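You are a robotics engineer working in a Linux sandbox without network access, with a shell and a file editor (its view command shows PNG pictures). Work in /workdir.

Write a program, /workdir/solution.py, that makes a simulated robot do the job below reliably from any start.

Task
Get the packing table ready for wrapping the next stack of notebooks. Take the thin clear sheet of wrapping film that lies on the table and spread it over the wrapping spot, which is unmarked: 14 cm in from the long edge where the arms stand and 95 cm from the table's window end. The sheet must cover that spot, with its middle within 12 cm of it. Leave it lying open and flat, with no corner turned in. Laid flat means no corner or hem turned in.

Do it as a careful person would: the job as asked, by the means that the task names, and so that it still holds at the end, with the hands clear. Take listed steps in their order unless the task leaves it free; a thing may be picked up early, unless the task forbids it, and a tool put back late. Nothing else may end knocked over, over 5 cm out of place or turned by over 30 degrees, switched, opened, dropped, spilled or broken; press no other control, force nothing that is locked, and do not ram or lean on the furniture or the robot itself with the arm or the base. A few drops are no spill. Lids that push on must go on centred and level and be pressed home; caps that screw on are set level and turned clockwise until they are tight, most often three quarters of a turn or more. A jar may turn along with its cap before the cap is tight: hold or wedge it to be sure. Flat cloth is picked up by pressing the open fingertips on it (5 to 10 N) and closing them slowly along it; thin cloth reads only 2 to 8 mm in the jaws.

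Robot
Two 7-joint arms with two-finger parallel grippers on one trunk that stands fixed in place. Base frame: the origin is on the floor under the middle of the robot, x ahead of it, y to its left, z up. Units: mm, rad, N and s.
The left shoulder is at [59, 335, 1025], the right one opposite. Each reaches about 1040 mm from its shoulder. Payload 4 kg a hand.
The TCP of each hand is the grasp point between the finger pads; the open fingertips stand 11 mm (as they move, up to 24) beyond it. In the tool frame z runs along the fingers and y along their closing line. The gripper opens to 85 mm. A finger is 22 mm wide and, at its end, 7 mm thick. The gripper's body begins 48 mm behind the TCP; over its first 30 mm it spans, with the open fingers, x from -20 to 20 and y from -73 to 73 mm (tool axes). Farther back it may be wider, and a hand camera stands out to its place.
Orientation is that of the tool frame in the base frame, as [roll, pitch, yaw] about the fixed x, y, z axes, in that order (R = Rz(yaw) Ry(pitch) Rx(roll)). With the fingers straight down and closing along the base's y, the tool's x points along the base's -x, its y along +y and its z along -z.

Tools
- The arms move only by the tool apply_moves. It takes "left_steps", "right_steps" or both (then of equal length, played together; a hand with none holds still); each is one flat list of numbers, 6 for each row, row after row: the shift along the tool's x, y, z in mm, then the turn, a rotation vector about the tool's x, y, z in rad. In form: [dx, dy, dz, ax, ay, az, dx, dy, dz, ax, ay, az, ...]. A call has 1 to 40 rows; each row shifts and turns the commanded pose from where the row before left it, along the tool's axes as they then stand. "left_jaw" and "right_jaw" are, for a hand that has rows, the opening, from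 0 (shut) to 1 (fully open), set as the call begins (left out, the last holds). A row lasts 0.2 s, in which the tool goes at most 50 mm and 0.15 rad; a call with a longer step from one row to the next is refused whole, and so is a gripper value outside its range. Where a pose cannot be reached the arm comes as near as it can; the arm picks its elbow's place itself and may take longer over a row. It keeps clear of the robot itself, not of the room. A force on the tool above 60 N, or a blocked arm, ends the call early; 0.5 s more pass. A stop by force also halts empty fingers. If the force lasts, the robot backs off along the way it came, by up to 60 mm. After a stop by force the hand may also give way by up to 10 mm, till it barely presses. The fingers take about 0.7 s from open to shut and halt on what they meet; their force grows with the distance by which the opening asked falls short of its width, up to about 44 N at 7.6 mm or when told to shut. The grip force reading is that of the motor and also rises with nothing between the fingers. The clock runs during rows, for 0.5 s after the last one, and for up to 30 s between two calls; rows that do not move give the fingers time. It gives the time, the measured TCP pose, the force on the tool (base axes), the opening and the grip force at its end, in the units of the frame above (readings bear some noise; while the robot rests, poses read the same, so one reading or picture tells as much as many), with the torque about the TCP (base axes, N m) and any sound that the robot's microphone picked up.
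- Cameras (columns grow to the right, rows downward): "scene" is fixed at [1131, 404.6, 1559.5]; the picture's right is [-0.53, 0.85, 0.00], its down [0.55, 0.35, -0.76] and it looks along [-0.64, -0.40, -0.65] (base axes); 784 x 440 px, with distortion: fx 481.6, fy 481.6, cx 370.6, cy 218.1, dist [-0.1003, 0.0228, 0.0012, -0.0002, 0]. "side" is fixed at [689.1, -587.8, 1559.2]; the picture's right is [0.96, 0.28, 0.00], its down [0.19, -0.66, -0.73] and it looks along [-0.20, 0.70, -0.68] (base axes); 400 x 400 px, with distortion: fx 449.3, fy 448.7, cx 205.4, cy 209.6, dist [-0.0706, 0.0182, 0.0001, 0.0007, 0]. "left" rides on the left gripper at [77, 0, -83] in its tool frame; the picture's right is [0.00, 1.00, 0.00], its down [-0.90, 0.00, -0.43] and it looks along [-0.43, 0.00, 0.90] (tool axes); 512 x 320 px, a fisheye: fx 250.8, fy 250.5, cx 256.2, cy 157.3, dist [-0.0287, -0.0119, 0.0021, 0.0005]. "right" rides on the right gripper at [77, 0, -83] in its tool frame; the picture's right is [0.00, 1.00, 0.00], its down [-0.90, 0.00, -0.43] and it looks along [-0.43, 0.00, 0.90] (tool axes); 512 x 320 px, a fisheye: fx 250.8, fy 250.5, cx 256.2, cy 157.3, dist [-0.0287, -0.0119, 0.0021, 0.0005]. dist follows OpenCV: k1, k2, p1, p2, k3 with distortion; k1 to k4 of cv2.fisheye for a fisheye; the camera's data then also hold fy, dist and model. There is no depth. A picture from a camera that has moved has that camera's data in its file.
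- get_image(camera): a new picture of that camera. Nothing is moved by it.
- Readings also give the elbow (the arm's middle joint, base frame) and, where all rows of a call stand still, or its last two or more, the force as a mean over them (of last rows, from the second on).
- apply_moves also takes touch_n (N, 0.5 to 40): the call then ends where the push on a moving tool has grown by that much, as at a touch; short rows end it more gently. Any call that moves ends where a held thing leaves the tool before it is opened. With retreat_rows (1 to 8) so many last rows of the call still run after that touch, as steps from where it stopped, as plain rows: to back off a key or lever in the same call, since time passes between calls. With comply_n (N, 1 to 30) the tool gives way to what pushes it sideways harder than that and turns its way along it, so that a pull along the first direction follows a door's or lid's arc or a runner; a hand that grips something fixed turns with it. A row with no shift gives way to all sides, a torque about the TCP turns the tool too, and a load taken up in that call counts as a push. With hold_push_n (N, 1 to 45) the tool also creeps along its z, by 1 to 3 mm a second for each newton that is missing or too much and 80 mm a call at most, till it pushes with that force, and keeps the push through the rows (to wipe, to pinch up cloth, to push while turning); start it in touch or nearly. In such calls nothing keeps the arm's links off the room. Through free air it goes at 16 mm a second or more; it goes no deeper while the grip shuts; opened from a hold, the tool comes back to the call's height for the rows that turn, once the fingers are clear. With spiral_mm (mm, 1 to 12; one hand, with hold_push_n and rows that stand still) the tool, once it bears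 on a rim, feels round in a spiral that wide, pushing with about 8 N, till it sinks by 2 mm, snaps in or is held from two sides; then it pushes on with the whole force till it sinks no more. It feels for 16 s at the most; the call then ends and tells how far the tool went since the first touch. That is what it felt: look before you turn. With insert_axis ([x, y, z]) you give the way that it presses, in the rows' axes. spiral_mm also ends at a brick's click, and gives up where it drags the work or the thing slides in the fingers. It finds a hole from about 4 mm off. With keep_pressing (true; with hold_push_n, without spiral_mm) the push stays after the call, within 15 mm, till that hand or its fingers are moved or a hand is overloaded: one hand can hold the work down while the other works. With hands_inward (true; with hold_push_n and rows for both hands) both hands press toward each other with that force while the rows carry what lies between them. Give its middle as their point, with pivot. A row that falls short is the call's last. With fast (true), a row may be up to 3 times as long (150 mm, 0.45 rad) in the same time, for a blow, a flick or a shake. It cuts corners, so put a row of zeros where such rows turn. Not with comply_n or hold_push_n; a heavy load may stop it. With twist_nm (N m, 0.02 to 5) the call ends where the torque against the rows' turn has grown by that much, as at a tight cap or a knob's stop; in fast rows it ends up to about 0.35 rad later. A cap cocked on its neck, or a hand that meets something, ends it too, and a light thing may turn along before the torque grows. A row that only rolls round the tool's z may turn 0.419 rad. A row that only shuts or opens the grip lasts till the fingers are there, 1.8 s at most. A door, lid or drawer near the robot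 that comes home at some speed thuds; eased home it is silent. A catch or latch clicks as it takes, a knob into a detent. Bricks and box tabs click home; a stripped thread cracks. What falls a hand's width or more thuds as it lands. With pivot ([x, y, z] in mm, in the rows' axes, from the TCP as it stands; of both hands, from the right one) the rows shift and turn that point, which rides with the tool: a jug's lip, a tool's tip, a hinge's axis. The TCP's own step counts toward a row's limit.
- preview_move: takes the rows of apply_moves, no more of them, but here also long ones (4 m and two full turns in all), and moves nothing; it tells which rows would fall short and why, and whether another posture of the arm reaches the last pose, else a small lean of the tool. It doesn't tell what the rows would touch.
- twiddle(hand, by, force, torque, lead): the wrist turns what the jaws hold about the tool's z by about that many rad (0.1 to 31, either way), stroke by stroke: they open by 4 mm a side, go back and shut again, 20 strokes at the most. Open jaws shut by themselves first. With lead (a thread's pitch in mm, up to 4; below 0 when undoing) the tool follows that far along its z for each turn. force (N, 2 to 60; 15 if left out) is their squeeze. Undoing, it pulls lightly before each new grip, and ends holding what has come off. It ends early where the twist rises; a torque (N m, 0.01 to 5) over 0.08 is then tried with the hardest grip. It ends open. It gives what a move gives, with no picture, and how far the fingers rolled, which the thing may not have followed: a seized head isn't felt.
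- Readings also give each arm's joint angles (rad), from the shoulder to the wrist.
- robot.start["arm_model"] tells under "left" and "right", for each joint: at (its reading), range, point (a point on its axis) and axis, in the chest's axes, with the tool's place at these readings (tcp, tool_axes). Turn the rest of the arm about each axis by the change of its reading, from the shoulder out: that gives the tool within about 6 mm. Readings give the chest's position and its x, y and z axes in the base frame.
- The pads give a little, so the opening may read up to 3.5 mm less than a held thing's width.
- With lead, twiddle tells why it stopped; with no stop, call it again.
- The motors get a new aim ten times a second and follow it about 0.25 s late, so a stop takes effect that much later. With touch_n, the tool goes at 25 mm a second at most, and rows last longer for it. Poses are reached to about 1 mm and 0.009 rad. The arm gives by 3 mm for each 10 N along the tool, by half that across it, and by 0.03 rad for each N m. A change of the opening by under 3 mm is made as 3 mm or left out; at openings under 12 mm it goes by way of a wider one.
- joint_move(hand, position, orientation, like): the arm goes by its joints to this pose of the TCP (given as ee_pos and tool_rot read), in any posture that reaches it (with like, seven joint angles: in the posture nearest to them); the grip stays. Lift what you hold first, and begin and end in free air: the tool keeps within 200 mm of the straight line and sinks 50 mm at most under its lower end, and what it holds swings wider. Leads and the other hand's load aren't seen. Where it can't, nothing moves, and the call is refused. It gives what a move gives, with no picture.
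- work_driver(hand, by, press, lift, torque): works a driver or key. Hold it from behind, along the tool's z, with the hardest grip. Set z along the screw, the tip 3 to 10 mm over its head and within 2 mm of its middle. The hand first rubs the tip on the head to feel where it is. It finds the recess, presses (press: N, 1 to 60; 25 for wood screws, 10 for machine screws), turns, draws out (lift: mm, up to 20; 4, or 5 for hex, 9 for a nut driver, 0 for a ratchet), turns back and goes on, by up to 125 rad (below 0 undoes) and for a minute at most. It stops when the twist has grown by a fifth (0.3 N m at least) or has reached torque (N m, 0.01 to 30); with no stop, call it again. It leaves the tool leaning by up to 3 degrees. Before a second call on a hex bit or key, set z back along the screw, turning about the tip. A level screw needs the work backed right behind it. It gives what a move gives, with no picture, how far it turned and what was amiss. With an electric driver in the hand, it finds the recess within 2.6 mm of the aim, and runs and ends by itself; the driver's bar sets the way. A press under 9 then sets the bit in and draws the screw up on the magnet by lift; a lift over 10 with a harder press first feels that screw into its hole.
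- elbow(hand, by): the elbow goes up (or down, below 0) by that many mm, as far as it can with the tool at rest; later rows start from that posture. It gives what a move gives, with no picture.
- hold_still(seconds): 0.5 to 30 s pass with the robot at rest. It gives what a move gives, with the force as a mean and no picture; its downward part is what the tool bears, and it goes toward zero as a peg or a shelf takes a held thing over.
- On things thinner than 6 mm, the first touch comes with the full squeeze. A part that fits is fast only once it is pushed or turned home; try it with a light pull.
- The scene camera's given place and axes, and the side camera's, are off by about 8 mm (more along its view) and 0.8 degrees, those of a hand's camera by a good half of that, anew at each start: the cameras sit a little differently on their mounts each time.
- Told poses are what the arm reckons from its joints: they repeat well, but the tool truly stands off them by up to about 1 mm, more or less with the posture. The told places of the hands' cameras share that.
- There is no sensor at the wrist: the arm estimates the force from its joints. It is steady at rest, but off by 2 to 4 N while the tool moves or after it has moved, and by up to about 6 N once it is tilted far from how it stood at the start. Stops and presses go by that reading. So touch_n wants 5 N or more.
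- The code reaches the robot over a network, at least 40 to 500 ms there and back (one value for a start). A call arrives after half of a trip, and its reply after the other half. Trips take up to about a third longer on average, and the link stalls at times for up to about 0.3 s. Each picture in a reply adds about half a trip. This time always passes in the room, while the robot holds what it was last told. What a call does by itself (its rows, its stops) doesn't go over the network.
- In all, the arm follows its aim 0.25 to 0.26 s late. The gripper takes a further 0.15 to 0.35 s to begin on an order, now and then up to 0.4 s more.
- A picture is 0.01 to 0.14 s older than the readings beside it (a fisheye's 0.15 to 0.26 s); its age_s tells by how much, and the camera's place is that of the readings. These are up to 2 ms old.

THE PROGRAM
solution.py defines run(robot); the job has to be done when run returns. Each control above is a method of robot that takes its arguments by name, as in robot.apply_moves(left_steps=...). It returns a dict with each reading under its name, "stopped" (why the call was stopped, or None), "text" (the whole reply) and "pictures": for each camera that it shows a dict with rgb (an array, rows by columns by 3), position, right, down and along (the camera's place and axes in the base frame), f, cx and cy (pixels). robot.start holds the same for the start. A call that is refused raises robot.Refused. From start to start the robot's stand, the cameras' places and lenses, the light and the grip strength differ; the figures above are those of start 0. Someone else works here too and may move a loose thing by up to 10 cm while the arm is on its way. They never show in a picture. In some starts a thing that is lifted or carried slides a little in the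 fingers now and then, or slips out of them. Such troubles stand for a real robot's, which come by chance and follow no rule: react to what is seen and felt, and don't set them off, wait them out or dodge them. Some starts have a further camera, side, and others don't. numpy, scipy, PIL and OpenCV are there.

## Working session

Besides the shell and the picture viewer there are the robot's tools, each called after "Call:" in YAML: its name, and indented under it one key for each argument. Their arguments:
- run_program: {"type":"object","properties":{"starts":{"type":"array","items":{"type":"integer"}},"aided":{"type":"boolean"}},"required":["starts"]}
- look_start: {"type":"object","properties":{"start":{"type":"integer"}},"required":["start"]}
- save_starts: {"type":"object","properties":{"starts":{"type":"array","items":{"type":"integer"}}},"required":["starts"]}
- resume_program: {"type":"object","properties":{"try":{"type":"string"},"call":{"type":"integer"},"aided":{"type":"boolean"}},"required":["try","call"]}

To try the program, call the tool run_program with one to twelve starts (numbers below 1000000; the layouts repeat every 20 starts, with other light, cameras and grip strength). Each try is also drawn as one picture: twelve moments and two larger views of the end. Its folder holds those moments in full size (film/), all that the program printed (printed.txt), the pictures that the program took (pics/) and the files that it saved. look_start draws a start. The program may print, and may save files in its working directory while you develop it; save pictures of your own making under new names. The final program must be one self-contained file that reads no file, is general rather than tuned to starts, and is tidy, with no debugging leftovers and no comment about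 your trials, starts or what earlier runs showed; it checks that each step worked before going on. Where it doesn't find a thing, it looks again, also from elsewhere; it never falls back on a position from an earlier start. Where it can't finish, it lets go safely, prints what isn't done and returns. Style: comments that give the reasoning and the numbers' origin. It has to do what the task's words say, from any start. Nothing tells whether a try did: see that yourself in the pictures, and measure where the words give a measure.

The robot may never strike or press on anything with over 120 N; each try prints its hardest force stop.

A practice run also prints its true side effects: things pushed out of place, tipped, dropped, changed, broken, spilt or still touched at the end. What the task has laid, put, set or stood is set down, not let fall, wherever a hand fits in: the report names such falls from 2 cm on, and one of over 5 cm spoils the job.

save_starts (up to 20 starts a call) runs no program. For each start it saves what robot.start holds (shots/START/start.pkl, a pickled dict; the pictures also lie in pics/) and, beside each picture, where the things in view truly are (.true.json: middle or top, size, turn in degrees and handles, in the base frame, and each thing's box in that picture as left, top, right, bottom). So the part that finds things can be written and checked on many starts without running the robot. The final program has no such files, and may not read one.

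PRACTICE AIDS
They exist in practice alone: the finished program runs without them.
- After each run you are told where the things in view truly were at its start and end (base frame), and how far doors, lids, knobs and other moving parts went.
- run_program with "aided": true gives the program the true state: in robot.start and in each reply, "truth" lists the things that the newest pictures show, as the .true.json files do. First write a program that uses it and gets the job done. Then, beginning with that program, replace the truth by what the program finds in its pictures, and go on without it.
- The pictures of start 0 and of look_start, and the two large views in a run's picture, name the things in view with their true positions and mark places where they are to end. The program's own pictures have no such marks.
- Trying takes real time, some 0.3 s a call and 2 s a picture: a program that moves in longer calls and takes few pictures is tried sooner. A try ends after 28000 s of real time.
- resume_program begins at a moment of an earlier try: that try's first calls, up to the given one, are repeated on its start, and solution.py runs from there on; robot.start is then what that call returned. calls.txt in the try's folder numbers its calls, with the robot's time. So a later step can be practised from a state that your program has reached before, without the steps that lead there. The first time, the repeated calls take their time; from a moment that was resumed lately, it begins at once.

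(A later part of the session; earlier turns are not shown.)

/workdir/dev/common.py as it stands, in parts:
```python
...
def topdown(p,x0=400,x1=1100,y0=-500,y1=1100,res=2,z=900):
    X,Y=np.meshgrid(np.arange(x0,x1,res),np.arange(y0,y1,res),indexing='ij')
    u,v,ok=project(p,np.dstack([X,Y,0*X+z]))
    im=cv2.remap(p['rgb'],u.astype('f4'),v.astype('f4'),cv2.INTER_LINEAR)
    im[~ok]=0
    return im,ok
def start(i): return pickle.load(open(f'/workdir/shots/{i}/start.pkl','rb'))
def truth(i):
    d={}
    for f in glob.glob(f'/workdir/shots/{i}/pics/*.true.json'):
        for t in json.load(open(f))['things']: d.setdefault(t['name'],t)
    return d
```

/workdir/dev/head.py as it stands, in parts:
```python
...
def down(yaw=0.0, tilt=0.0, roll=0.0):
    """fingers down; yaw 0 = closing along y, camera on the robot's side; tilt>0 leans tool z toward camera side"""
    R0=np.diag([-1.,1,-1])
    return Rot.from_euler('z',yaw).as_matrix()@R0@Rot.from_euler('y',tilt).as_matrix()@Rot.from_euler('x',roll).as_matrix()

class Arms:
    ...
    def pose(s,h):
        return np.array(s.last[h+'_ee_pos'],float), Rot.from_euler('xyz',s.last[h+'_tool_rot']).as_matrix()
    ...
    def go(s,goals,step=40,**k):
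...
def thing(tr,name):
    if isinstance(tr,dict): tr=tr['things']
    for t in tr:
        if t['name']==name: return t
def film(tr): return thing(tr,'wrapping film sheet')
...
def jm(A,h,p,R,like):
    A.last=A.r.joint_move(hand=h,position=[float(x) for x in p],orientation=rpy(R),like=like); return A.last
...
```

View /workdir/dev/a.png

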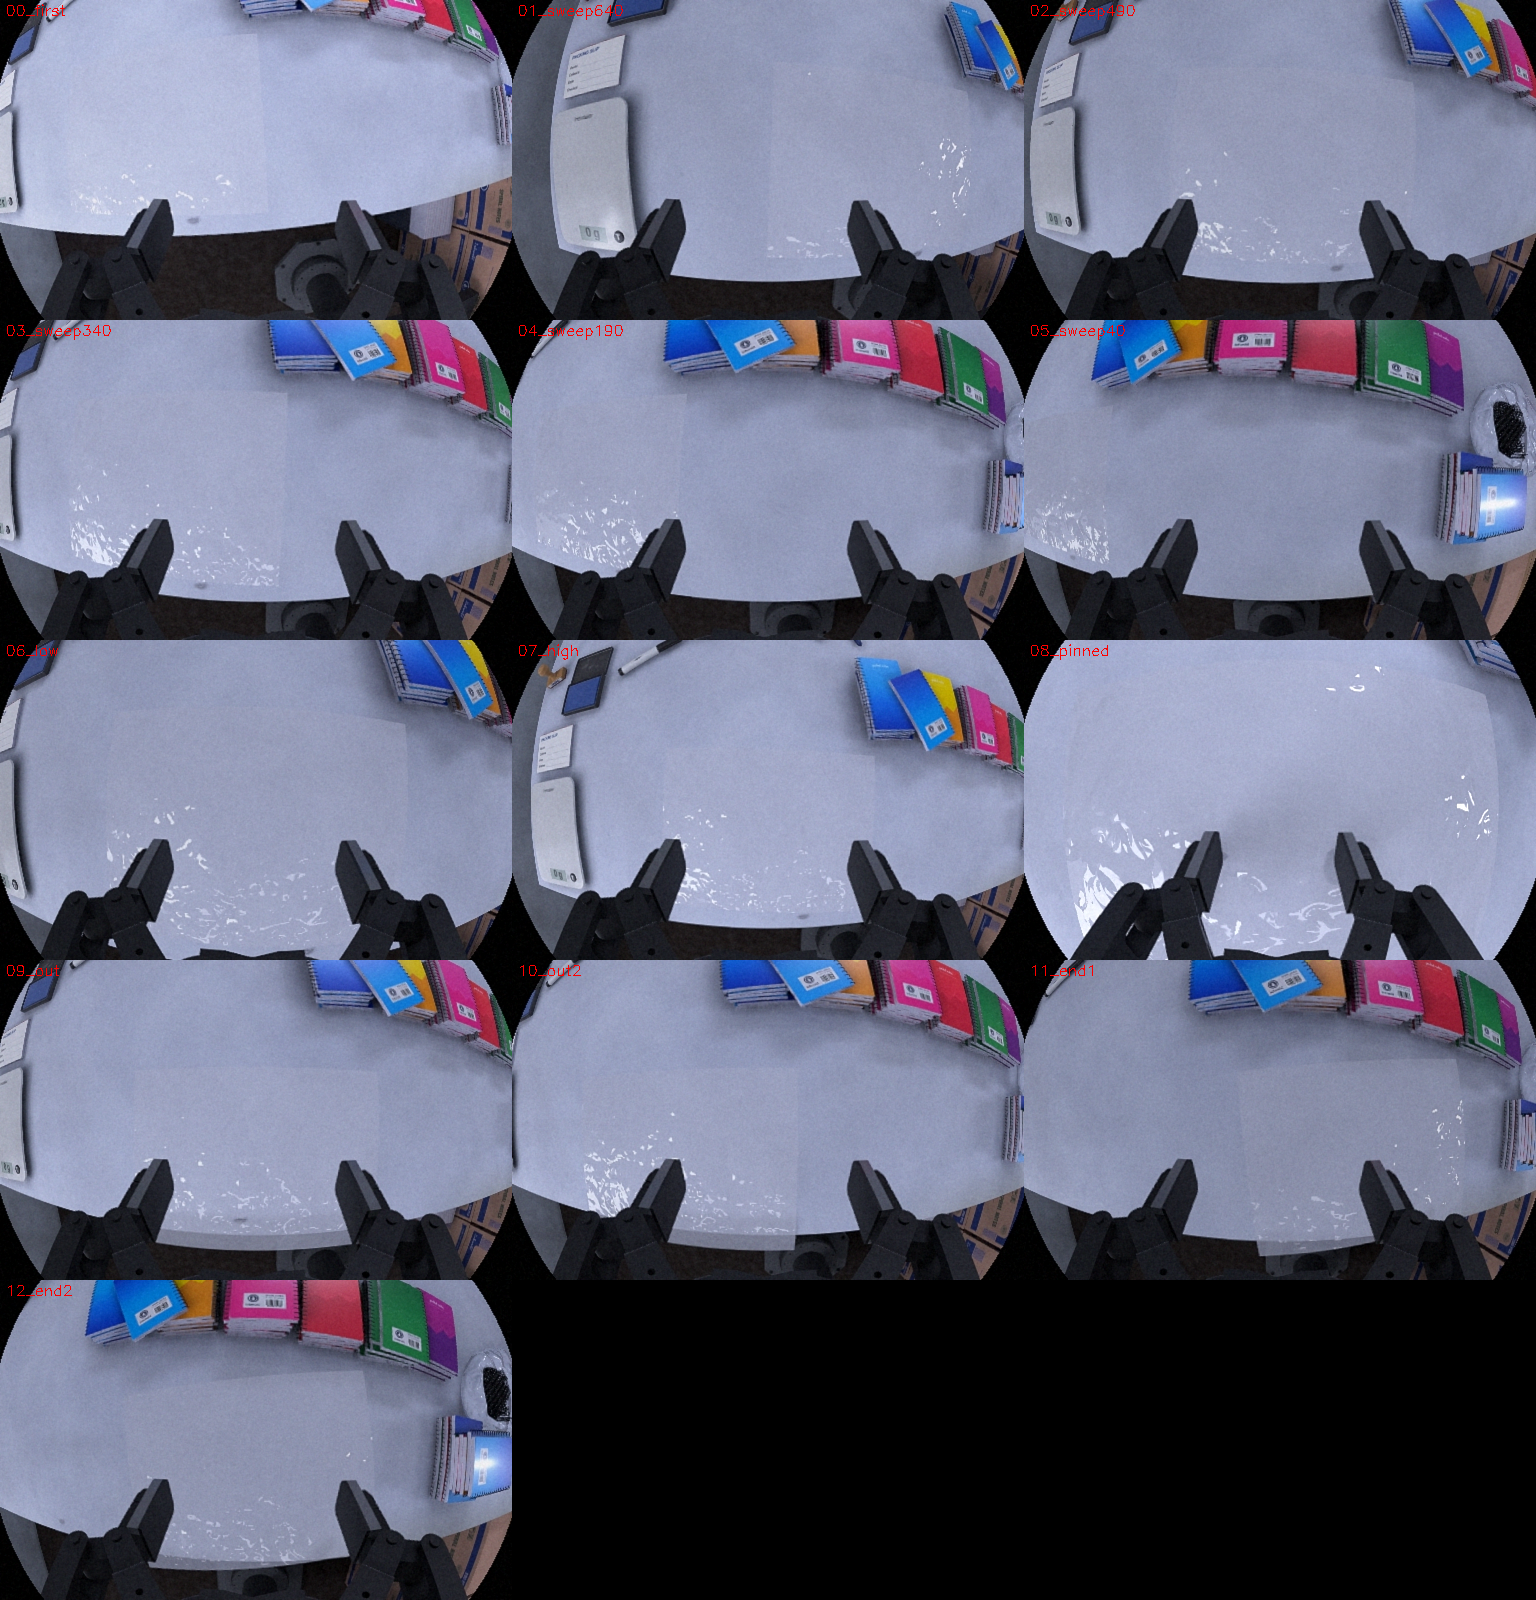

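View /workdir/start0/pics/000_scene.png

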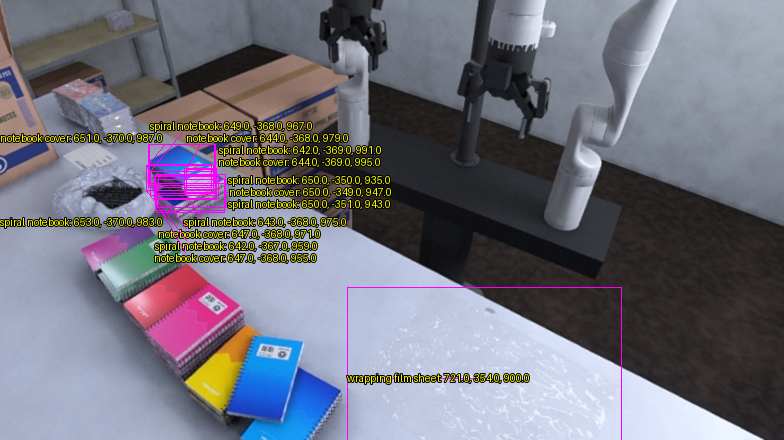

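```bash
cd /workdir; ls runs/012_start8 runs/012_start8/pics | head -70; cat runs/012_start8/pics/$(ls runs/012_start8/pics | grep json | head -3 | tail -1); echo; cat runs/012_start8/log.txt; head -c 1500 runs/012_start8/calls.txt; nproc; python -c "
from dev.common import *
import numpy as np
for i in range(20):
    t=truth(i); f=t.get('wrapping film sheet'); s=t.get('wrapping spot'); S=start(i)
    oc=np.array(f['own_corners']) if f else None
    print(i,s and (s['top'],s['yaw']),f and (f['centre'],round(np.linalg.norm(oc[0]-oc[1])),round(np.linalg.norm(oc[2]-oc[1]))),S['chest position'],S['left_ee_pos'],S['right_ee_pos'],list(S['pictures']))
"
```

```text
runs/012_start8:
calls.txt
film
film.png
log.txt
pics
printed.txt
snap_00_first.pkl
snap_01_sweep640.pkl
snap_02_sweep490.pkl
snap_03_sweep340.pkl
snap_04_sweep190.pkl
snap_05_sweep40.pkl
snap_06_low.pkl
snap_07_high.pkl
snap_08_pinned.pkl
snap_09_out.pkl
snap_10_out2.pkl
snap_11_end1.pkl
snap_12_end2.pkl
solution.py

runs/012_start8/pics:
000_left.json
000_left.png
000_right.json
000_right.png
000_scene.json
000_scene.png
000_side.json
000_side.png
005_left.json
005_left.png
007_left.json
007_left.png
010_left.json
010_left.png
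012_left.json
012_left.png
014_left.json
014_left.png
017_left.json
017_left.png
020_left.json
020_left.png
022_left.json
022_left.png
027_left.json
027_left.png
029_scene.json
029_scene.png
034_left.json
034_left.png
037_left.json
037_left.png
055_left.json
055_left.png
057_left.json
057_left.png
058_scene.json
058_scene.png
060_left.json
060_left.png
{"position": [945.6, -243.9, 1677.6], "right": [0.6852, 0.7283, 0.0], "down": [0.586, -0.5513, -0.5939], "along": [-0.4325, 0.4069, -0.8046], "f": 471.5, "cx": 370.6, "cy": 218.1, "fy": 471.5, "dist": [-0.1003, 0.0228, 0.0012, -0.0002, 0], "model": "radial", "age_s": 0.039}
7.9 [1.134, -0.209, 0.145, 2.3, 1.115, 0.679, 0.01]
16.6 [-0.021, 0.223, -0.024, 1.464, 0.01, 1.005, -0.007]
touch [688.5, 489.1, 922.4] [-0.2, -0.8, 2.0]
press [689.0, 489.2, 922.3] [-0.3, -0.5, 5.5]
([679.0, 488.0, 900.0], [[541.0, 646.0, 900.0], [563.0, 312.0, 900.0], [818.0, 330.0, 900.0], [796.0, 663.0, 900.0]], 900.0, 1.0)
slid [632.5, 406.2, 922.1] [-1.0, 0.3, 6.9]
[621.08360133 404.0823023  900.        ] ([622.0, 403.0, 899.0], [[479.0, 556.0, 888.0], [514.0, 224.0, 889.0], [766.0, 251.0, 900.0], [731.0, 583.0, 900.0]], 901.0, 1.0)
grip [504.47699717 275.22038544 907.66952274]
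[1.417, 1.016, 0.127, 1.573, 1.861, 0.995, -1.061]
shut 1.6 [3.6, -2.5, -0.9]
carried 1.6 [0.881, 0.777, 0.229, 2.33, 2.773, 1.215, -1.709]
([676.0, 98.0, 900.0], [[517.0, 234.0, 897.0], [586.0, -92.0, 900.0], [837.0, -39.0, 900.0], [767.0, 288.0, 900.0]], 901.0, 1.0)
1 7.9 s joint_move
2 16.6 s joint_move
3 17.1 s get_image
4 20.0 s apply_moves
5 20.3 s get_image
6 22.3 s apply_moves
7 22.8 s get_image
8 25.0 s apply_moves
9 25.4 s get_image
10 27.3 s apply_moves
11 27.7 s get_image
12 29.6 s apply_moves
13 30.0 s get_image
14 33.3 s apply_moves
15 33.7 s get_image
16 35.8 s apply_moves
17 36.3 s get_image
18 38.5 s apply_moves
19 41.8 s apply_moves
20 43.2 s apply_moves
21 43.7 s get_image
22 44.3 s get_image
23 48.1 s apply_moves
24 49.9 s apply_moves
25 52.6 s apply_moves
26 53.0 s get_image
27 55.6 s apply_moves
28 56.0 s get_image
29 59.5 s apply_moves
30 63.4 s apply_moves
31 65.7 s apply_moves
32 68.6 s apply_moves
33 70.5 s apply_moves
34 73.0 s apply_moves
35 79.3 s apply_moves
36 81.2 s apply_moves
37 83.1 s apply_moves
38 86.2 s apply_moves
39 89.3 s apply_moves
40 92.8 s apply_moves
41 93.2 s get_image
42 95.5 s apply_moves
43 95.9 s get_image
44 96.4 s get_image
45 100.5 s apply_moves
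46 100.9 s get_image
2
0 ([669.0, -38.0, 900.0], -94.0) ([721.0, 354.0, 900.0], 334, 256) [0.0, 0.1, 1024.8] [411.8, 204.8, 1156.3] [354.2, -127.3, 1164.7] ['scene', 'right', 'left', 'side']
1 ([657.0, -6.0, 900.0], -85.0) ([651.0, 389.0, 900.0], 334, 255) [-0.0, 0.0, 1024.6] [301.6, 224.5, 1226.6] [441.3, -128.3, 1136.0] ['scene', 'right', 'left', 'side']
2 ([647.0, -17.0, 900.0], -88.0) ([661.0, 377.0, 900.0], 334, 256) [-0.1, -0.2, 1024.8] [323.5, 192.2, 1234.8] [367.1, -83.0, 1193.1] ['scene', 'right', 'left', 'side']
3 ([698.0, 53.0, 900.0], -84.0) ([679.0, 448.0, 900.0], 334, 257) [-0.2, -0.1, 1024.8] [366.7, 276.9, 1165.3] [375.9, -19.4, 1110.1] ['scene', 'right', 'left', 'side']
4 ([666.0, -54.0, 900.0], -95.0) ([725.0, 337.0, 900.0], 335, 256) [-0.0, -0.0, 1024.7] [412.3, 203.7, 1110.3] [430.0, -163.9, 1110.1] ['scene', 'right', 'left', 'side']
5 ([643.0, -26.0, 900.0], -87.0) ([646.0, 369.0, 900.0], 334, 256) [-0.1, -0.1, 1024.5] [363.6, 280.8, 1169.6] [437.7, -140.3, 1110.0] ['scene', 'right', 'left', 'side']
6 ([641.0, -30.0, 900.0], -90.0) ([667.0, 365.0, 900.0], 334, 256) [-0.1, 0.1, 1024.7] [365.7, 278.7, 1196.4] [443.8, -119.7, 1109.9] ['scene', 'right', 'left', 'side']
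7 ([685.0, 13.0, 900.0], -86.0) ([680.0, 408.0, 900.0], 333, 255) [-0.0, 0.1, 1024.8] [370.4, 272.7, 1136.3] [365.9, -88.0, 1144.9] ['scene', 'right', 'left', 'side']
8 ([694.0, 93.0, 900.0], -84.0) ([678.0, 488.0, 900.0], 334, 257) [0.1, -0.1, 1024.7] [396.8, 371.3, 1133.5] [372.2, -54.0, 1165.1] ['scene', 'right', 'left', 'side']
9 ([651.0, -81.0, 900.0], -92.0) ([689.0, 312.0, 900.0], 334, 257) [-0.1, -0.1, 1024.7] [329.1, 182.2, 1186.6] [345.7, -149.2, 1175.0] ['scene', 'right', 'left', 'side']
10 ([644.0, -60.0, 900.0], -94.0) ([699.0, 331.0, 900.0], 334, 256) [-0.1, 0.1, 1024.9] [407.4, 213.0, 1163.7] [449.1, -98.1, 1110.3] ['scene', 'right', 'left', 'side']
11 ([695.0, -17.0, 900.0], -88.0) ([706.0, 378.0, 900.0], 334, 256) [-0.0, 0.0, 1024.8] [335.1, 170.1, 1197.7] [454.9, -66.6, 1110.2] ['scene', 'right', 'left', 'side']
12 ([670.0, 0.0, 900.0], -92.0) ([710.0, 393.0, 900.0], 334, 257) [-0.0, -0.1, 1024.7] [403.2, 221.5, 1133.9] [364.1, -94.8, 1189.5] ['scene', 'right', 'left', 'side']
13 ([641.0, -108.0, 900.0], -94.0) ([696.0, 284.0, 900.0], 334, 256) [-0.0, -0.0, 1024.7] [347.5, 144.0, 1165.6] [412.2, -204.5, 1110.2] ['scene', 'right', 'left', 'side']
14 ([642.0, -40.0, 900.0], -92.0) ([681.0, 353.0, 900.0], 334, 256) [-0.1, -0.0, 1024.9] [381.6, 257.5, 1152.5] [362.7, -101.4, 1173.5] ['scene', 'right', 'left', 'side']
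15 ([709.0, -33.0, 900.0], -90.0) ([735.0, 361.0, 900.0], 334, 256) [0.1, 0.0, 1024.6] [311.6, 211.1, 1217.4] [366.3, -85.6, 1203.1] ['scene', 'right', 'left', 'side']
16 ([643.0, -56.0, 900.0], -91.0) ([675.0, 338.0, 900.0], 333, 255) [-0.1, 0.1, 1024.7] [328.7, 182.7, 1199.8] [437.0, -140.6, 1132.7] ['scene', 'right', 'left', 'side']
17 ([692.0, 19.0, 900.0], -88.0) ([706.0, 414.0, 900.0], 334, 256) [0.0, 0.1, 1024.7] [381.5, 257.2, 1200.7] [361.6, -103.4, 1143.4] ['scene', 'right', 'left', 'side']
18 ([676.0, -67.0, 900.0], -92.0) ([716.0, 326.0, 900.0], 334, 257) [-0.0, 0.2, 1025.0] [410.2, 208.2, 1132.1] [434.6, -148.9, 1110.2] ['scene', 'right', 'left', 'side']
19 ([689.0, 21.0, 900.0], -87.0) ([691.0, 416.0, 900.0], 334, 256) [0.1, -0.0, 1024.7] [393.1, 238.5, 1162.5] [374.4, -40.9, 1156.3] ['scene', 'right', 'left', 'side']
```

```bash
cd /workdir; cat > dev/t1.py <<'E'
import sys; sys.path.insert(0,'/workdir/dev')
from common import *
ims=[]
for s in (0,1,5,8,13,15):
    S=pickle.load(open(f'/workdir/runs/012_start{s}/snap_01_sweep640.pkl','rb')); p=S['pictures']['left']
    im,ok=topdown(p,400,900,600,1200,res=1.25)
    ims.append(im[::-1,::-1])
cv2.imwrite('/workdir/dev/a.png',np.vstack([np.hstack(ims[:3]),np.hstack(ims[3:])])[...,::-1])
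E
python dev/t1.py
```

```text
(no output)
```

View /workdir/dev/a.png

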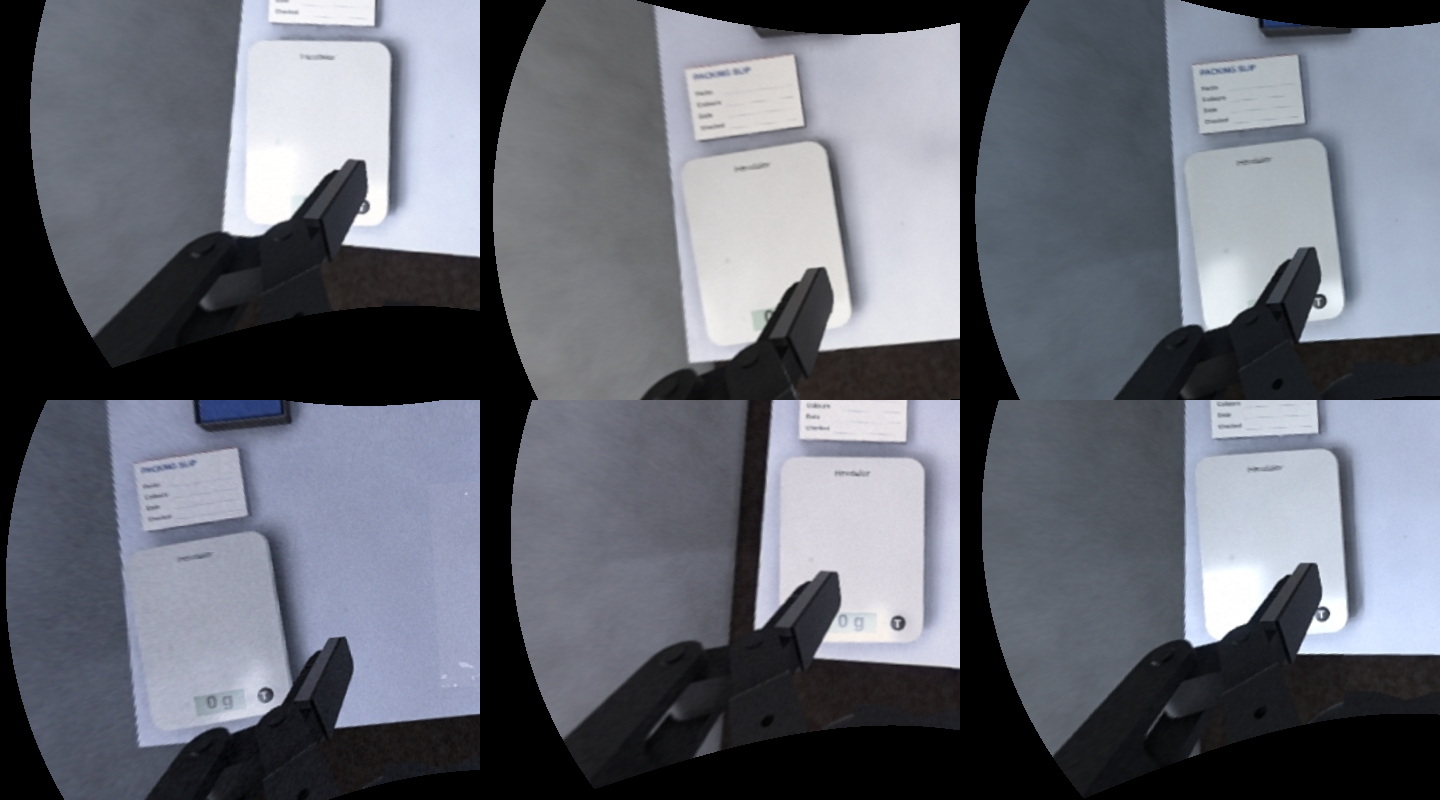

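```bash
cd /workdir; cat > dev/vis.py <<'E'
from dataclasses import dataclass, replace
import cv2
import numpy as np
from scipy import ndimage
from scipy.optimize import minimize

SHEET = np.array([334.0, 256.0])
CELL = 2.0
UP = np.array([0.0, 0.0, 1.0])

@dataclass
class Table:
    origin: np.ndarray
    yaw: float

    @property
    def inward(self):
        return np.array([np.cos(self.yaw), np.sin(self.yaw), 0.0])

    @property
    def leftward(self):
        return np.array([-np.sin(self.yaw), np.cos(self.yaw), 0.0])

    def point(self, depth, along, height=0.0):
        depth, along, height = (np.asarray(v, float)[..., None] for v in (depth, along, height))
        return self.origin + depth * self.inward + along * self.leftward + height * UP

    def place(self, point):
        offset = np.asarray(point, float) - self.origin
        return np.array([offset @ self.inward, offset @ self.leftward, offset[2]])


def from_above(picture, table, depths, alongs):
    ray = table.point(depths[:, None], alongs[None, :]) - np.asarray(picture["position"])
    x, y, z = (ray @ np.asarray(picture[axis]) for axis in ("right", "down", "along"))
    radius = np.hypot(x, y) + 1e-9
    angle = np.arctan2(radius, z)
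    bent = angle * (1 + sum(k * angle ** (2 * i + 2) for i, k in enumerate(picture["dist"])))
    column = picture["cx"] + picture["f"] * bent * x / radius
    row = picture["cy"] + picture["fy"] * bent * y / radius
    rgb = cv2.GaussianBlur(picture["rgb"].astype(np.float32), (0, 0), 0.6)
    rows, columns = rgb.shape[:2]
    seen = (angle < 1.0) & (column > 1) & (column < columns - 2) & (row > 1) & (row < rows - 2)
    return cv2.remap(rgb, column.astype(np.float32), row.astype(np.float32), cv2.INTER_LINEAR), seen


def edge_in(picture, table):
    depth, along, _ = table.place(picture["position"])
    depths, alongs = depth + np.arange(-330.0, 200.0), along + np.arange(-280.0, 281.0, 4)
    rgb, seen = from_above(picture, table, depths, alongs)
    grey = rgb.mean(2)
    rise = ndimage.gaussian_filter1d(grey, 1.5, axis=0, order=1)
    inner, outer = np.roll(grey, -7, 0), np.roll(grey, 7, 0)
    level = np.percentile(grey[seen], 80)
    peak = (rise == ndimage.maximum_filter1d(rise, 15, axis=0)) & ndimage.minimum_filter1d(seen, 17, axis=0)
    i, j = np.nonzero(peak & (inner > 0.65 * level) & (outer < 0.7 * inner))
    d, a = depths[i], alongs[j] - along
    best = np.zeros(len(d), bool)
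    for slope in np.arange(-0.35, 0.35, 0.005):
        offsets = np.round(d - slope * a)
        if len(d):
            votes = np.convolve(np.bincount((offsets - offsets.min()).astype(int)), np.ones(3), "same")
            near = abs(offsets - offsets.min() - votes.argmax()) <= 2
            best = near if near.sum() > best.sum() else best
    if best.sum() < 45:
        return None
    slope, offset = np.polyfit(a[best], d[best], 1)
    return Table(table.point(offset, along), table.yaw - np.arctan(slope)), best.sum()


def end_in(picture, table):
    along = table.place(picture["position"])[1]
    depths, alongs = np.arange(10.0, 340.0, 4), along + np.arange(-150.0, 420.0, CELL)
    rgb, seen = from_above(picture, table, depths, alongs)
    light = np.log(rgb.mean(2) + 10)
    fall = light[:, :-8] - light[:, 8:]
    usable = seen[:, :-8] & seen[:, 8:] & (light[:, :-8] > np.percentile(light[seen], 80) - 0.6)
    share = (usable & (fall > 0.15)).mean(0)
    k = ndimage.uniform_filter1d(share, 7).argmax()
    return alongs[k + 4], share[k]


def tint_of(picture, table, depths, alongs):
    rgb, seen = from_above(picture, table, depths, alongs)
    logs = np.log(rgb + 4)
    warmth, green, light = logs[..., 0] - logs[..., 2], logs[..., 1] - logs[..., ::2].mean(2), logs.mean(2)
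    top = seen & (depths[:, None] > 3)
    bright = top & (light > np.percentile(light[top], 70) - 0.3)
    soft = lambda a: cv2.GaussianBlur(a, (0, 0), 1.0)
    plain = (top & (abs(soft(warmth) - np.median(warmth[bright])) < 0.12)
             & (abs(soft(green) - np.median(green[bright])) < 0.06)
             & (light > np.median(light[bright]) - 0.45))
    plain = ndimage.binary_erosion(plain, iterations=2)
    return warmth, plain & (rgb.max(2) < 250), plain


def steps_of(picture, table, depths, alongs):
    warmth, good, _ = tint_of(picture, table, depths, alongs)
    weight = good.astype(np.float32)
    blur = lambda a: cv2.GaussianBlur(a, (0, 0), 1.5)
    cover = blur(weight)
    smooth = blur(warmth * weight) / np.maximum(cover, 1e-3)
    known = ndimage.binary_erosion(cover > 0.5)
    slopes = np.array(np.gradient(smooth)) * (1.5 * np.sqrt(2 * np.pi))
    size = np.hypot(*slopes)
    slopes *= known * np.minimum(1, 0.04 / (size + 1e-9))
    return slopes, known


@dataclass
class Sheet:
    middle: np.ndarray
    turn: float
    size: np.ndarray
    sides: np.ndarray = None
    seen: np.ndarray = None


def axes_of(turn):
    return np.array([[np.cos(turn), np.sin(turn)], [-np.sin(turn), np.cos(turn)]])


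def sheet_in(pictures, table, turns=np.radians(np.arange(-90, 90, 2.0))):
    cams = [table.place(p["position"])[1] for p in pictures]
    depths, alongs = np.arange(-140.0, 520.0, CELL), np.arange(min(cams) - 420, max(cams) + 420, CELL)
    parts = [steps_of(p, table, depths, alongs) for p in pictures]
    count = sum(k.astype(np.float32) for _, k in parts)
    slopes = (sum(s for s, _ in parts) / np.maximum(count, 1)).astype(np.float32)
    corner = np.array([depths[0], alongs[0]])
    half = SHEET[::-1] / 2
    best = (-1, None, None)
    for turn in turns:
        axes = axes_of(turn)
        kernel_sum = 0
        for k in (0, 1):
            pass
        # template correlation
        reach = int(np.hypot(*half) / CELL) + 3
        template = np.zeros((2, 2 * reach + 1, 2 * reach + 1), np.float32)
        points, normals = outline(np.zeros(2), turn, SHEET[::-1])
        idx = np.round(points.reshape(-1, 2) / CELL).astype(int) + reach
        for k in (0, 1):
            np.add.at(template[k], (idx[:, 0], idx[:, 1]), np.repeat(normals[:, k], points.shape[1]))
        score = sum(cv2.filter2D(slopes[k], -1, template[k], borderType=cv2.BORDER_CONSTANT) for k in (0, 1)) / len(idx)
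        score = cv2.GaussianBlur(score, (0, 0), 1.0)
        i = np.unravel_index(score.argmax(), score.shape)
        if score[i] > best[0]:
            best = (score[i], corner + CELL * np.array(i), turn)

    def along_outline(x):
        points, normals = outline(x[:2], x[2] / 150, SHEET[::-1] * (1 + x[3:5] / 150))
        at = np.moveaxis((points - corner) / CELL, -1, 0)
        rise = sum(ndimage.map_coordinates(slopes[k], at, order=1) * normals[:, k, None] for k in (0, 1))
        return rise, ndimage.map_coordinates(count, at, order=0) > 0

    x0 = np.r_[best[1], best[2] * 150, 0, 0]
    fit = minimize(lambda x: -along_outline(x)[0].mean() + 2e-5 * (x[3] ** 2 + x[4] ** 2), x0, method="Nelder-Mead",
                   options=dict(initial_simplex=np.vstack([x0, x0 + 2 * np.eye(5)]), xatol=0.05, fatol=1e-7))
    rise, known = along_outline(fit.x)
    sides = rise.sum(1) / np.maximum(known.sum(1), 1)
    return Sheet(fit.x[:2], fit.x[2] / 150, SHEET[::-1] * (1 + fit.x[3:5] / 150), sides, known.mean(1)), rise.mean()


def outline(middle, turn, size, count=120):
    axes = axes_of(turn)
    spread = np.linspace(-0.5, 0.5, count)[:, None]
    normals = np.array([axes[0], -axes[0], axes[1], -axes[1]])
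    points = [middle - normal * size[k] / 2 + spread * size[1 - k] * axes[1 - k] for normal, k in zip(normals, (0, 0, 1, 1))]
    return np.array(points), normals
E
cat > dev/t2.py <<'E'
import sys,time; sys.path.insert(0,'/workdir/dev')
from common import *
from vis import *
from head import film,thing
np.set_printoptions(precision=1,suppress=True,linewidth=200)
for s in (0,1,5,8,13,15):
    T=truth(s); sp=T['wrapping spot']; S0=np.array(sp['top']); oc=np.array(T['wrapping film sheet']['own_corners']); 
    ty=np.radians(sp['yaw']+90); TT=Table(S0,ty); TT=Table(TT.point(-140,950),ty)
    base=Table(np.array([0,0,900.]),0)
    out=[]
    for f in sorted(glob.glob(f'/workdir/runs/012_start{s}/snap*.pkl')):
        S=pickle.load(open(f,'rb')); p=S['pictures']['left']
        e=edge_in(p,base)
        if e: out.append('%.1f/%.1f/%d'%(TT.place(e[0].origin)[0],np.degrees(e[0].yaw-ty),e[1]))
        else: out.append('-')
        if 'sweep640' in f or 'sweep490' in f or 'first' in f: out.append('END %.0f %.2f'%end_in(p,TT))
    print(s,' '.join(out))
E
python dev/t2.py
```

```text
0 3.4/-0.6/127 END -211 0.66 5.4/-1.0/81 END 1 0.99 4.4/-0.5/84 END -211 0.67 4.4/-0.4/83 3.8/-0.8/78 3.8/-0.6/82 - 4.2/-0.6/82 - -21.3/-0.7/68 - 4.0/-0.7/77 3.8/-0.7/78
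1 10.3/0.1/94 END -204 0.61 12.7/0.3/86 END 11 0.99 11.0/0.0/85 END -207 0.64 10.0/0.1/85 9.0/0.1/84 8.7/0.1/84 - 12.0/0.1/86 - -15.0/0.3/72 -16.9/-0.7/48 8.3/-0.0/83 6.9/0.1/85
5 12.1/0.1/84 END -208 0.66 12.0/0.6/66 END 5 0.90 12.5/0.0/67 END -214 0.63 12.5/0.1/66 12.4/0.1/67 12.8/-0.2/67 - 13.5/0.3/87 - -12.2/0.6/72 - 12.3/0.0/66 12.1/0.0/67
8 6.2/-0.3/101 END -582 0.16 7.4/0.0/70 END -1 1.00 7.2/-0.7/69 END -210 0.66 7.2/-0.7/69 7.2/-0.7/69 6.6/0.0/69 - 6.8/-0.4/81 - -18.2/-0.3/68 -18.4/-0.4/45 - -6.0/5.1/75
13 10.5/-0.3/108 END -200 0.66 13.8/-0.0/67 END 8 0.88 13.3/0.5/69 END 12 0.99 11.8/0.1/67 10.8/-0.1/68 9.8/-0.2/68 - 11.5/-0.1/85 - -14.4/-0.1/70 - 8.8/-0.3/68 8.4/-0.1/68
15 10.0/-0.2/127 END -213 0.66 12.1/-0.2/68 END 0 0.95 12.2/-0.2/68 END -213 0.64 11.6/-0.3/68 10.7/-0.5/69 10.9/-0.3/68 - 13.0/-0.2/85 - -13.2/0.0/71 -13.6/0.1/45 10.4/-0.3/68 12.0/-0.5/68
```

```bash
cd /workdir; cat > dev/t3.py <<'E'
import sys,time; sys.path.insert(0,'/workdir/dev')
from common import *
from vis import *
from head import film,thing
np.set_printoptions(precision=1,suppress=True,linewidth=200)
for s in (0,1,5,8,13,15):
    T=truth(s); sp=T['wrapping spot']; S0=np.array(sp['top'])
    ty=np.radians(sp['yaw']+90); TT=Table(S0,ty); TT=Table(TT.point(-140,950),ty)
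    print(s)
    for f in sorted(glob.glob(f'/workdir/runs/012_start{s}/snap*.pkl')):
        S=pickle.load(open(f,'rb')); p=S['pictures']['left']
        F=film(S['truth'])
        if F is None: F=T['wrapping film sheet']
        oc=np.array([TT.place(c) for c in F['own_corners']]); v=oc[0]-oc[1]+oc[3]-oc[2]; tt=np.arctan2(-v[0],v[1])
        t=time.time(); sh,sc=sheet_in([p],TT,np.radians(np.arange(-20,20.1,2)))
        print('  %-12s'%f.split('snap_')[1][3:-4],'cam',TT.place(p['position']).round(),'err',sh.middle-oc.mean(0)[:2],'%.1f'%np.degrees(sh.turn-tt),sh.size,'sides',(sh.sides*1000).round(),'seen',sh.seen,'sc %.1f'%(sc*1000))
E
time python dev/t3.py
```

```text
0
  first        cam [  78. -585.  328.] err [-5.1 -0.5] -0.5 [258.  333.4] sides [17. 10. 17.  0.] seen [0.  0.6 1.  0. ] sc 5.8
  sweep640     cam [ 173. -281.  308.] err [-31.5 373. ] 3.6 [254.7 331.7] sides [-2. 19.  2. 27.] seen [0.  0.9 1.  0.9] sc 11.1
  sweep490     cam [ 172. -431.  308.] err [-4.   1.6] -0.4 [254.7 331.7] sides [15. 16. 15. 14.] seen [0.7 1.  1.  1. ] sc 14.1
  sweep340     cam [ 172. -581.  308.] err [-2.3  0. ] -0.5 [254.  330.9] sides [16. 16. 20. 10.] seen [0.7 1.  0.7 1. ] sc 12.6
  sweep190     cam [ 172. -730.  308.] err [-2.   0.3] -0.3 [255.5 335.3] sides [20. 13. 20.  8.] seen [0.6 1.  1.  1. ] sc 12.9
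  sweep40      cam [ 172. -880.  307.] err [-1. -3.] 0.0 [254.3 332.6] sides [31. 11. 19.  0.] seen [0.3 0.8 0.7 0. ] sc 8.4
  low          cam [ 198. -556.  238.] err [-1.6  1.3] -0.7 [253.5 332.9] sides [14. 17. 19. 10.] seen [0.7 1.  0.8 0.8] sc 12.2
  high         cam [ 217. -555.  368.] err [-1.7  0.8] -0.8 [254.  332.2] sides [15. 15. 19. 10.] seen [0.9 1.  0.5 0.6] sc 10.9
  pinned       cam [ 207. -556.  130.] err [-3.4  0.8] -0.4 [254.5 329.8] sides [ 0. 17. 21. 10.] seen [0.  1.  0.7 0.5] sc 9.4
  out          cam [ 163. -608.  307.] err [-3.8  0.4] -0.3 [255.  332.4] sides [ 0. 19. 16.  7.] seen [0.  1.  0.6 0.6] sc 8.0
  out2         cam [ 162. -740.  308.] err [-2.8 -0.9] -0.4 [254.5 331. ] sides [ 0. 17. 22.  7.] seen [0.  1.  0.8 0.4] sc 9.6
  end1         cam [ 173. -820.  307.] err [-3.7 -0.1] -0.4 [255.4 332. ] sides [ 0. 22. 16. 20.] seen [0. 1. 1. 1.] sc 14.1
  end2         cam [ 172. -949.  309.] err [-0.2 -0.4] -0.5 [251.9 333.7] sides [ 2. 21. 18. 18.] seen [0.7 1.  0.7 0.7] sc 11.8
1
  first        cam [ 146. -614.  327.] err [3.3 2.6] 0.5 [259. 338.] sides [19. 20. 22. 16.] seen [0.7 1.  1.  1. ] sc 18.0
  sweep640     cam [ 170. -287.  307.] err [-22.8 377.4] 6.7 [255.1 333.6] sides [-1. 15.  1. 37.] seen [0.5 0.8 1.  1. ] sc 12.0
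  sweep490     cam [ 173. -441.  307.] err [3.6 0.3] 0.5 [258.2 337.1] sides [12. 19. 15. 20.] seen [0.7 1.  1.  1. ] sc 15.6
  sweep340     cam [ 172. -591.  309.] err [2.9 1.4] 0.5 [258.6 338. ] sides [16. 18. 22. 15.] seen [0.7 1.  0.6 1. ] sc 14.9
  sweep190     cam [ 173. -742.  308.] err [1.7 2.7] 0.6 [258.6 338. ] sides [16. 17. 21. 11.] seen [0.7 1.  1.  1. ] sc 15.1
  sweep40      cam [ 173. -891.  307.] err [2.3 2.1] 0.4 [256.7 332.7] sides [10. 15. 16.  0.] seen [0.  0.8 0.8 0. ] sc 5.9
  low          cam [ 200. -553.  238.] err [3.1 3.9] 0.2 [258.9 339.5] sides [17. 22. 22. 17.] seen [0.7 1.  0.7 0.8] sc 16.1
  high         cam [ 222. -556.  368.] err [4.6 2.3] 0.5 [255.1 336.9] sides [ 0. 18. 20. 15.] seen [0.  1.  0.5 0.4] sc 8.2
  pinned       cam [ 212. -557.  130.] err [5.3 1.7] 0.1 [254.1 344.4] sides [ 0. 21. 24. 16.] seen [0.  1.  0.7 0.6] sc 12.3
  out          cam [ 162. -610.  308.] err [3.4 2.5] 0.3 [254.8 336. ] sides [ 0. 20. 18. 12.] seen [0.  1.  0.5 0.6] sc 9.2
  out2         cam [ 162. -741.  307.] err [1.9 3. ] 0.3 [253.7 338.5] sides [ 0. 19. 22. 11.] seen [0.  1.  0.8 0.8] sc 11.6
  end1         cam [ 175. -820.  308.] err [8.  0.7] 0.5 [252.9 337.5] sides [-2. 22. 14. 20.] seen [0.4 1.  1.  0.9] sc 13.3
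  end2         cam [ 171. -949.  307.] err [5.4 1.3] 0.4 [254.4 337.6] sides [-0. 22. 18. 18.] seen [0.5 1.  0.7 0.6] sc 11.4
5
  first        cam [ 147. -594.  328.] err [4.7 2.5] -0.3 [251.9 329.1] sides [27. 23. 27. 20.] seen [0.7 1.  0.7 1. ] sc 20.2
  sweep640     cam [ 172. -275.  306.] err [-28.7 375.9] 4.7 [253.4 329.7] sides [ 0. 19.  1. 38.] seen [0.  1.  1.  0.8] sc 12.9
  sweep490     cam [ 172. -426.  308.] err [4.3 3.9] -0.4 [251.5 326.4] sides [27. 24. 24. 23.] seen [0.5 1.  0.9 1. ] sc 20.9
  sweep340     cam [ 173. -577.  308.] err [5.  0.8] -0.3 [251.5 328.3] sides [25. 23. 28. 21.] seen [0.7 1.  0.7 0.9] sc 19.9
  sweep190     cam [ 172. -727.  308.] err [ 5.1 -0.7] -0.4 [252.9 331.1] sides [29. 23. 26. 19.] seen [0.6 1.  1.  1. ] sc 21.5
  sweep40      cam [ 171. -876.  308.] err [ 6.7 -2.3] -0.2 [251.7 331.3] sides [32. 20. 25.  0.] seen [0.4 0.8 0.7 0. ] sc 11.7
  low          cam [ 197. -554.  236.] err [5.8 3.8] -0.2 [248.6 325.7] sides [24. 26. 30. 23.] seen [0.2 1.  0.7 0.8] sc 17.2
  high         cam [ 215. -555.  369.] err [6.2 3.7] -0.1 [251.9 329.3] sides [24. 23. 25. 22.] seen [0.9 1.  0.5 0.6] sc 17.3
  pinned       cam [ 206. -558.  131.] err [1.2 2.1] -0.4 [253.7 320. ] sides [ 0. 27. 34. 21.] seen [0.  1.  0.7 0.7] sc 16.3
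  out          cam [ 164. -609.  307.] err [2.9 3.2] -0.0 [254.2 327.4] sides [ 0. 27. 25. 21.] seen [0.  1.  0.5 0.6] sc 12.9
  out2         cam [ 163. -741.  307.] err [ 4.  -0.2] -0.2 [253.1 329.5] sides [ 0. 26. 27. 25.] seen [0.  1.  0.9 0.8] sc 17.2
  end1         cam [ 170. -820.  307.] err [2.9 4.4] -0.4 [253.1 326.6] sides [ 0. 23. 23. 25.] seen [0.  1.  0.9 1. ] sc 16.8
  end2         cam [ 171. -950.  308.] err [2.8 1.9] -0.4 [253.9 328. ] sides [ 0. 23. 21. 24.] seen [0.  0.9 0.7 0.6] sc 12.6
8
  first        cam [ 103. -708.  328.] err [-1.2 -0.8] -0.3 [252.9 329.9] sides [25. 17. 24. 14.] seen [0.8 1.  1.  1. ] sc 18.7
  sweep640     cam [ 174. -385.  307.] err [-1.3  2. ] -0.3 [254.3 332. ] sides [24. 22. 19. 20.] seen [0.7 1.  1.  1. ] sc 19.3
  sweep490     cam [ 172. -536.  307.] err [-0.8  2.2] -0.3 [253.8 330.8] sides [23. 21. 23. 17.] seen [0.7 1.  0.8 0.7] sc 17.3
  sweep340     cam [ 173. -686.  308.] err [-0.4 -0.7] -0.1 [253.7 329.4] sides [27. 22. 23. 18.] seen [0.7 1.  1.  1. ] sc 20.8
  sweep190     cam [ 172. -837.  307.] err [ 0.2 -1.5] -0.1 [252.8 330.9] sides [31. 20. 23.  0.] seen [0.6 0.9 0.7 0. ] sc 12.9
  sweep40      cam [ 170. -988.  308.] err [  -2.9 -191.9] 2.9 [253.7 332.8] sides [19. 13.  1.  2.] seen [0.7 1.  1.  1. ] sc 7.2
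  low          cam [ 200. -555.  237.] err [0.  1.2] -0.3 [252.3 329.8] sides [19. 24. 26. 20.] seen [0.6 1.  0.7 0.8] sc 17.9
  high         cam [ 217. -555.  367.] err [-0.5  2. ] -0.3 [254.4 331.5] sides [23. 21. 22. 19.] seen [0.9 1.  0.5 0.6] sc 16.1
  pinned       cam [ 207. -556.  130.] err [-2.   1.4] -0.1 [253.7 325.8] sides [ 0. 25. 27. 20.] seen [0.  1.  0.8 0.7] sc 14.8
  out          cam [ 162. -633.  307.] err [-1.7  2.1] -0.5 [254.3 330.2] sides [ 0. 25. 20. 20.] seen [0.  1.  0.6 0.6] sc 11.6
  out2         cam [ 163. -762.  308.] err [-0.8  0.6] -0.4 [252.9 330.2] sides [ 0. 23. 23. 24.] seen [0.  1.  0.8 0.8] sc 15.8
  end1         cam [ 172. -818.  308.] err [-0.5  2.7] -0.1 [253.2 331.4] sides [ 0. 26. 20. 23.] seen [0.  1.  1.  0.9] sc 16.3
  end2         cam [ 173. -950.  308.] err [-0.9  1.6] -0.1 [254.4 330.9] sides [ 0. 27. 19. 20.] seen [0.  1.  0.7 0.5] sc 12.7
13
  first        cam [ 101. -514.  328.] err [0.8 7. ] -0.0 [254.3 331.2] sides [20. 18. 24. 19.] seen [0.8 1.  1.  1. ] sc 19.4
  sweep640     cam [ 171. -208.  307.] err [ 81.  370.5] 0.7 [256.5 330.9] sides [-1. 16.  1. 26.] seen [0.8 1.  1.  1. ] sc 10.3
  sweep490     cam [ 173. -360.  307.] err [1.9 8.9] 0.1 [253.2 327.8] sides [22. 20. 15. 25.] seen [0.7 1.  1.  1. ] sc 18.8
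  sweep340     cam [ 173. -510.  307.] err [2.1 8.3] -0.0 [254.7 331.4] sides [27. 22. 20. 22.] seen [0.7 1.  0.9 0.7] sc 18.5
  sweep190     cam [ 171. -661.  308.] err [2.3 6.8] -0.1 [255.7 334.5] sides [26. 22. 25. 16.] seen [0.7 1.  1.  1. ] sc 20.1
  sweep40      cam [ 173. -811.  308.] err [1.5 5.9] -0.0 [258.1 334. ] sides [27. 16. 26.  0.] seen [0.6 1.  1.  0. ] sc 14.2
  low          cam [ 200. -553.  237.] err [2.5 8.5] 0.1 [253.6 331.7] sides [21. 22. 23. 20.] seen [0.6 1.  0.7 0.8] sc 16.5
  high         cam [ 221. -555.  368.] err [2.9 7.5] -0.1 [254.7 332.9] sides [25. 21. 23. 20.] seen [0.9 1.  0.5 0.6] sc 16.9
  pinned       cam [ 211. -556.  130.] err [2.5 5.4] -0.3 [253.1 330.1] sides [ 0. 22. 19. 20.] seen [0.  1.  0.8 0.7] sc 12.6
  out          cam [ 162. -608.  307.] err [0.5 6.2] 0.0 [256.2 332. ] sides [ 0. 27. 21. 16.] seen [0.  1.  0.5 0.5] sc 11.7
  out2         cam [ 163. -740.  308.] err [1.9 6.2] 0.0 [253.4 335.9] sides [ 0. 23. 26. 16.] seen [0.  1.  0.8 0.8] sc 14.7
  end1         cam [ 172. -819.  309.] err [0.3 6. ] -0.5 [255.1 330. ] sides [ 0. 27. 17. 26.] seen [0.  1.  0.9 1. ] sc 17.0
  end2         cam [ 172. -950.  308.] err [2.7 6.8] -0.5 [254.3 334. ] sides [ 0. 28. 20. 22.] seen [0.  1.  0.6 0.7] sc 14.0
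15
  first        cam [  64. -587.  328.] err [ 2.1 -0.2] 0.0 [258.2 332.4] sides [11. 20. 31. 23.] seen [0.3 1.  1.  0.9] sc 19.2
  sweep640     cam [ 171. -276.  307.] err [ 76.5 368.2] -0.5 [257.6 332.2] sides [-0. 14.  1. 27.] seen [0.6 1.  1.  1. ] sc 10.5
  sweep490     cam [ 172. -425.  306.] err [4.2 1.1] 0.3 [254.6 332.8] sides [27. 18. 17. 25.] seen [0.6 1.  1.  1. ] sc 19.3
  sweep340     cam [ 172. -578.  308.] err [ 4.2 -0.9] -0.1 [254.8 332.5] sides [24. 20. 21. 20.] seen [0.3 1.  0.7 0.9] sc 14.8
  sweep190     cam [ 173. -727.  308.] err [ 4.  -1.3] -0.4 [255.  333.9] sides [30. 19. 23. 14.] seen [0.6 1.  1.  0.9] sc 17.8
  sweep40      cam [ 174. -875.  309.] err [ 3.5 -1.4] 0.1 [254.8 333.6] sides [32. 15. 21.  0.] seen [0.1 0.8 0.7 0. ] sc 7.2
  low          cam [ 200. -556.  238.] err [5.9 2.2] -0.0 [253.5 333. ] sides [20. 21. 21. 20.] seen [0.5 1.  0.7 0.7] sc 14.8
  high         cam [ 218. -558.  367.] err [4.5 0.6] -0.1 [253.4 330.9] sides [24. 18. 20. 18.] seen [0.9 1.  0.5 0.6] sc 15.0
  pinned       cam [ 210. -558.  131.] err [2.9 0.4] 0.2 [254.7 331.4] sides [ 0. 21. 22. 21.] seen [0.  1.  0.7 0.6] sc 12.6
  out          cam [ 163. -609.  307.] err [2.8 0.2] 0.4 [254.6 331.3] sides [ 0. 23. 16. 19.] seen [0.  1.  0.5 0.5] sc 10.4
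  out2         cam [ 162. -740.  308.] err [ 3.8 -1.2] 0.0 [253.6 332.3] sides [ 0. 22. 23. 19.] seen [0.  1.  0.9 0.6] sc 13.1
  end1         cam [ 174. -817.  309.] err [5.6 0.3] 0.2 [252.3 333.2] sides [ 1. 26. 18. 22.] seen [0.  1.  0.9 1. ] sc 15.9
  end2         cam [ 172. -951.  307.] err [ 7.  -0.2] 0.2 [253.5 332.6] sides [-0. 26. 18. 19.] seen [0.3 1.  0.7 0.6] sc 12.6
real	0m21.296s
user	0m20.969s
sys	0m0.541s
```

```bash
cd /workdir; cat > dev/e.py <<'E'
def run(robot):
    A=Arms(robot)
    tr=robot.start['truth']; sp=thing(tr,'wrapping spot'); s=np.array(sp['top']); ty=np.radians(sp['yaw']+90)
    n=np.array([np.cos(ty),np.sin(ty),0]); u=np.array([-n[1],n[0],0]); Z=np.array([0,0,1.])
    E=lambda y,d,z: s-140*n+u*((y-s[1]+140*n[1])/u[1])+d*n+z*Z
    jm(A,'right',(400,-130,1080),level(0.2,0.7),[0.7,0.4,-0.3,2.2,1.9,1.0,-1.0])
    jm(A,'left',(600,500,1120),down(np.pi,0.45),[0,0.3,0,1.5,0,0.9,0])
    G=level(ty,0.25)
    A.go({'right':(E(130,-70,100),G)},right_jaw=0)
    for z in (0,-6,-14,-24,-34):
        A.go({'right':(E(130,-50,z),G)},step=20)
        A.go({'right':(E(130,5,z),G)},step=2,touch_n=6)
        p,_=A.pose('right'); print(z,round((p-s)@n+140,1),round(p[2]-900,1),A.last['right_force'],bool(A.last['stopped']))
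        A.go({'right':(E(130,-50,z),G)},step=10)
    A.go({'right':(E(130,-70,100),G)})
E
cat dev/head.py dev/e.py > solution.py
```

```text
(no output)
```

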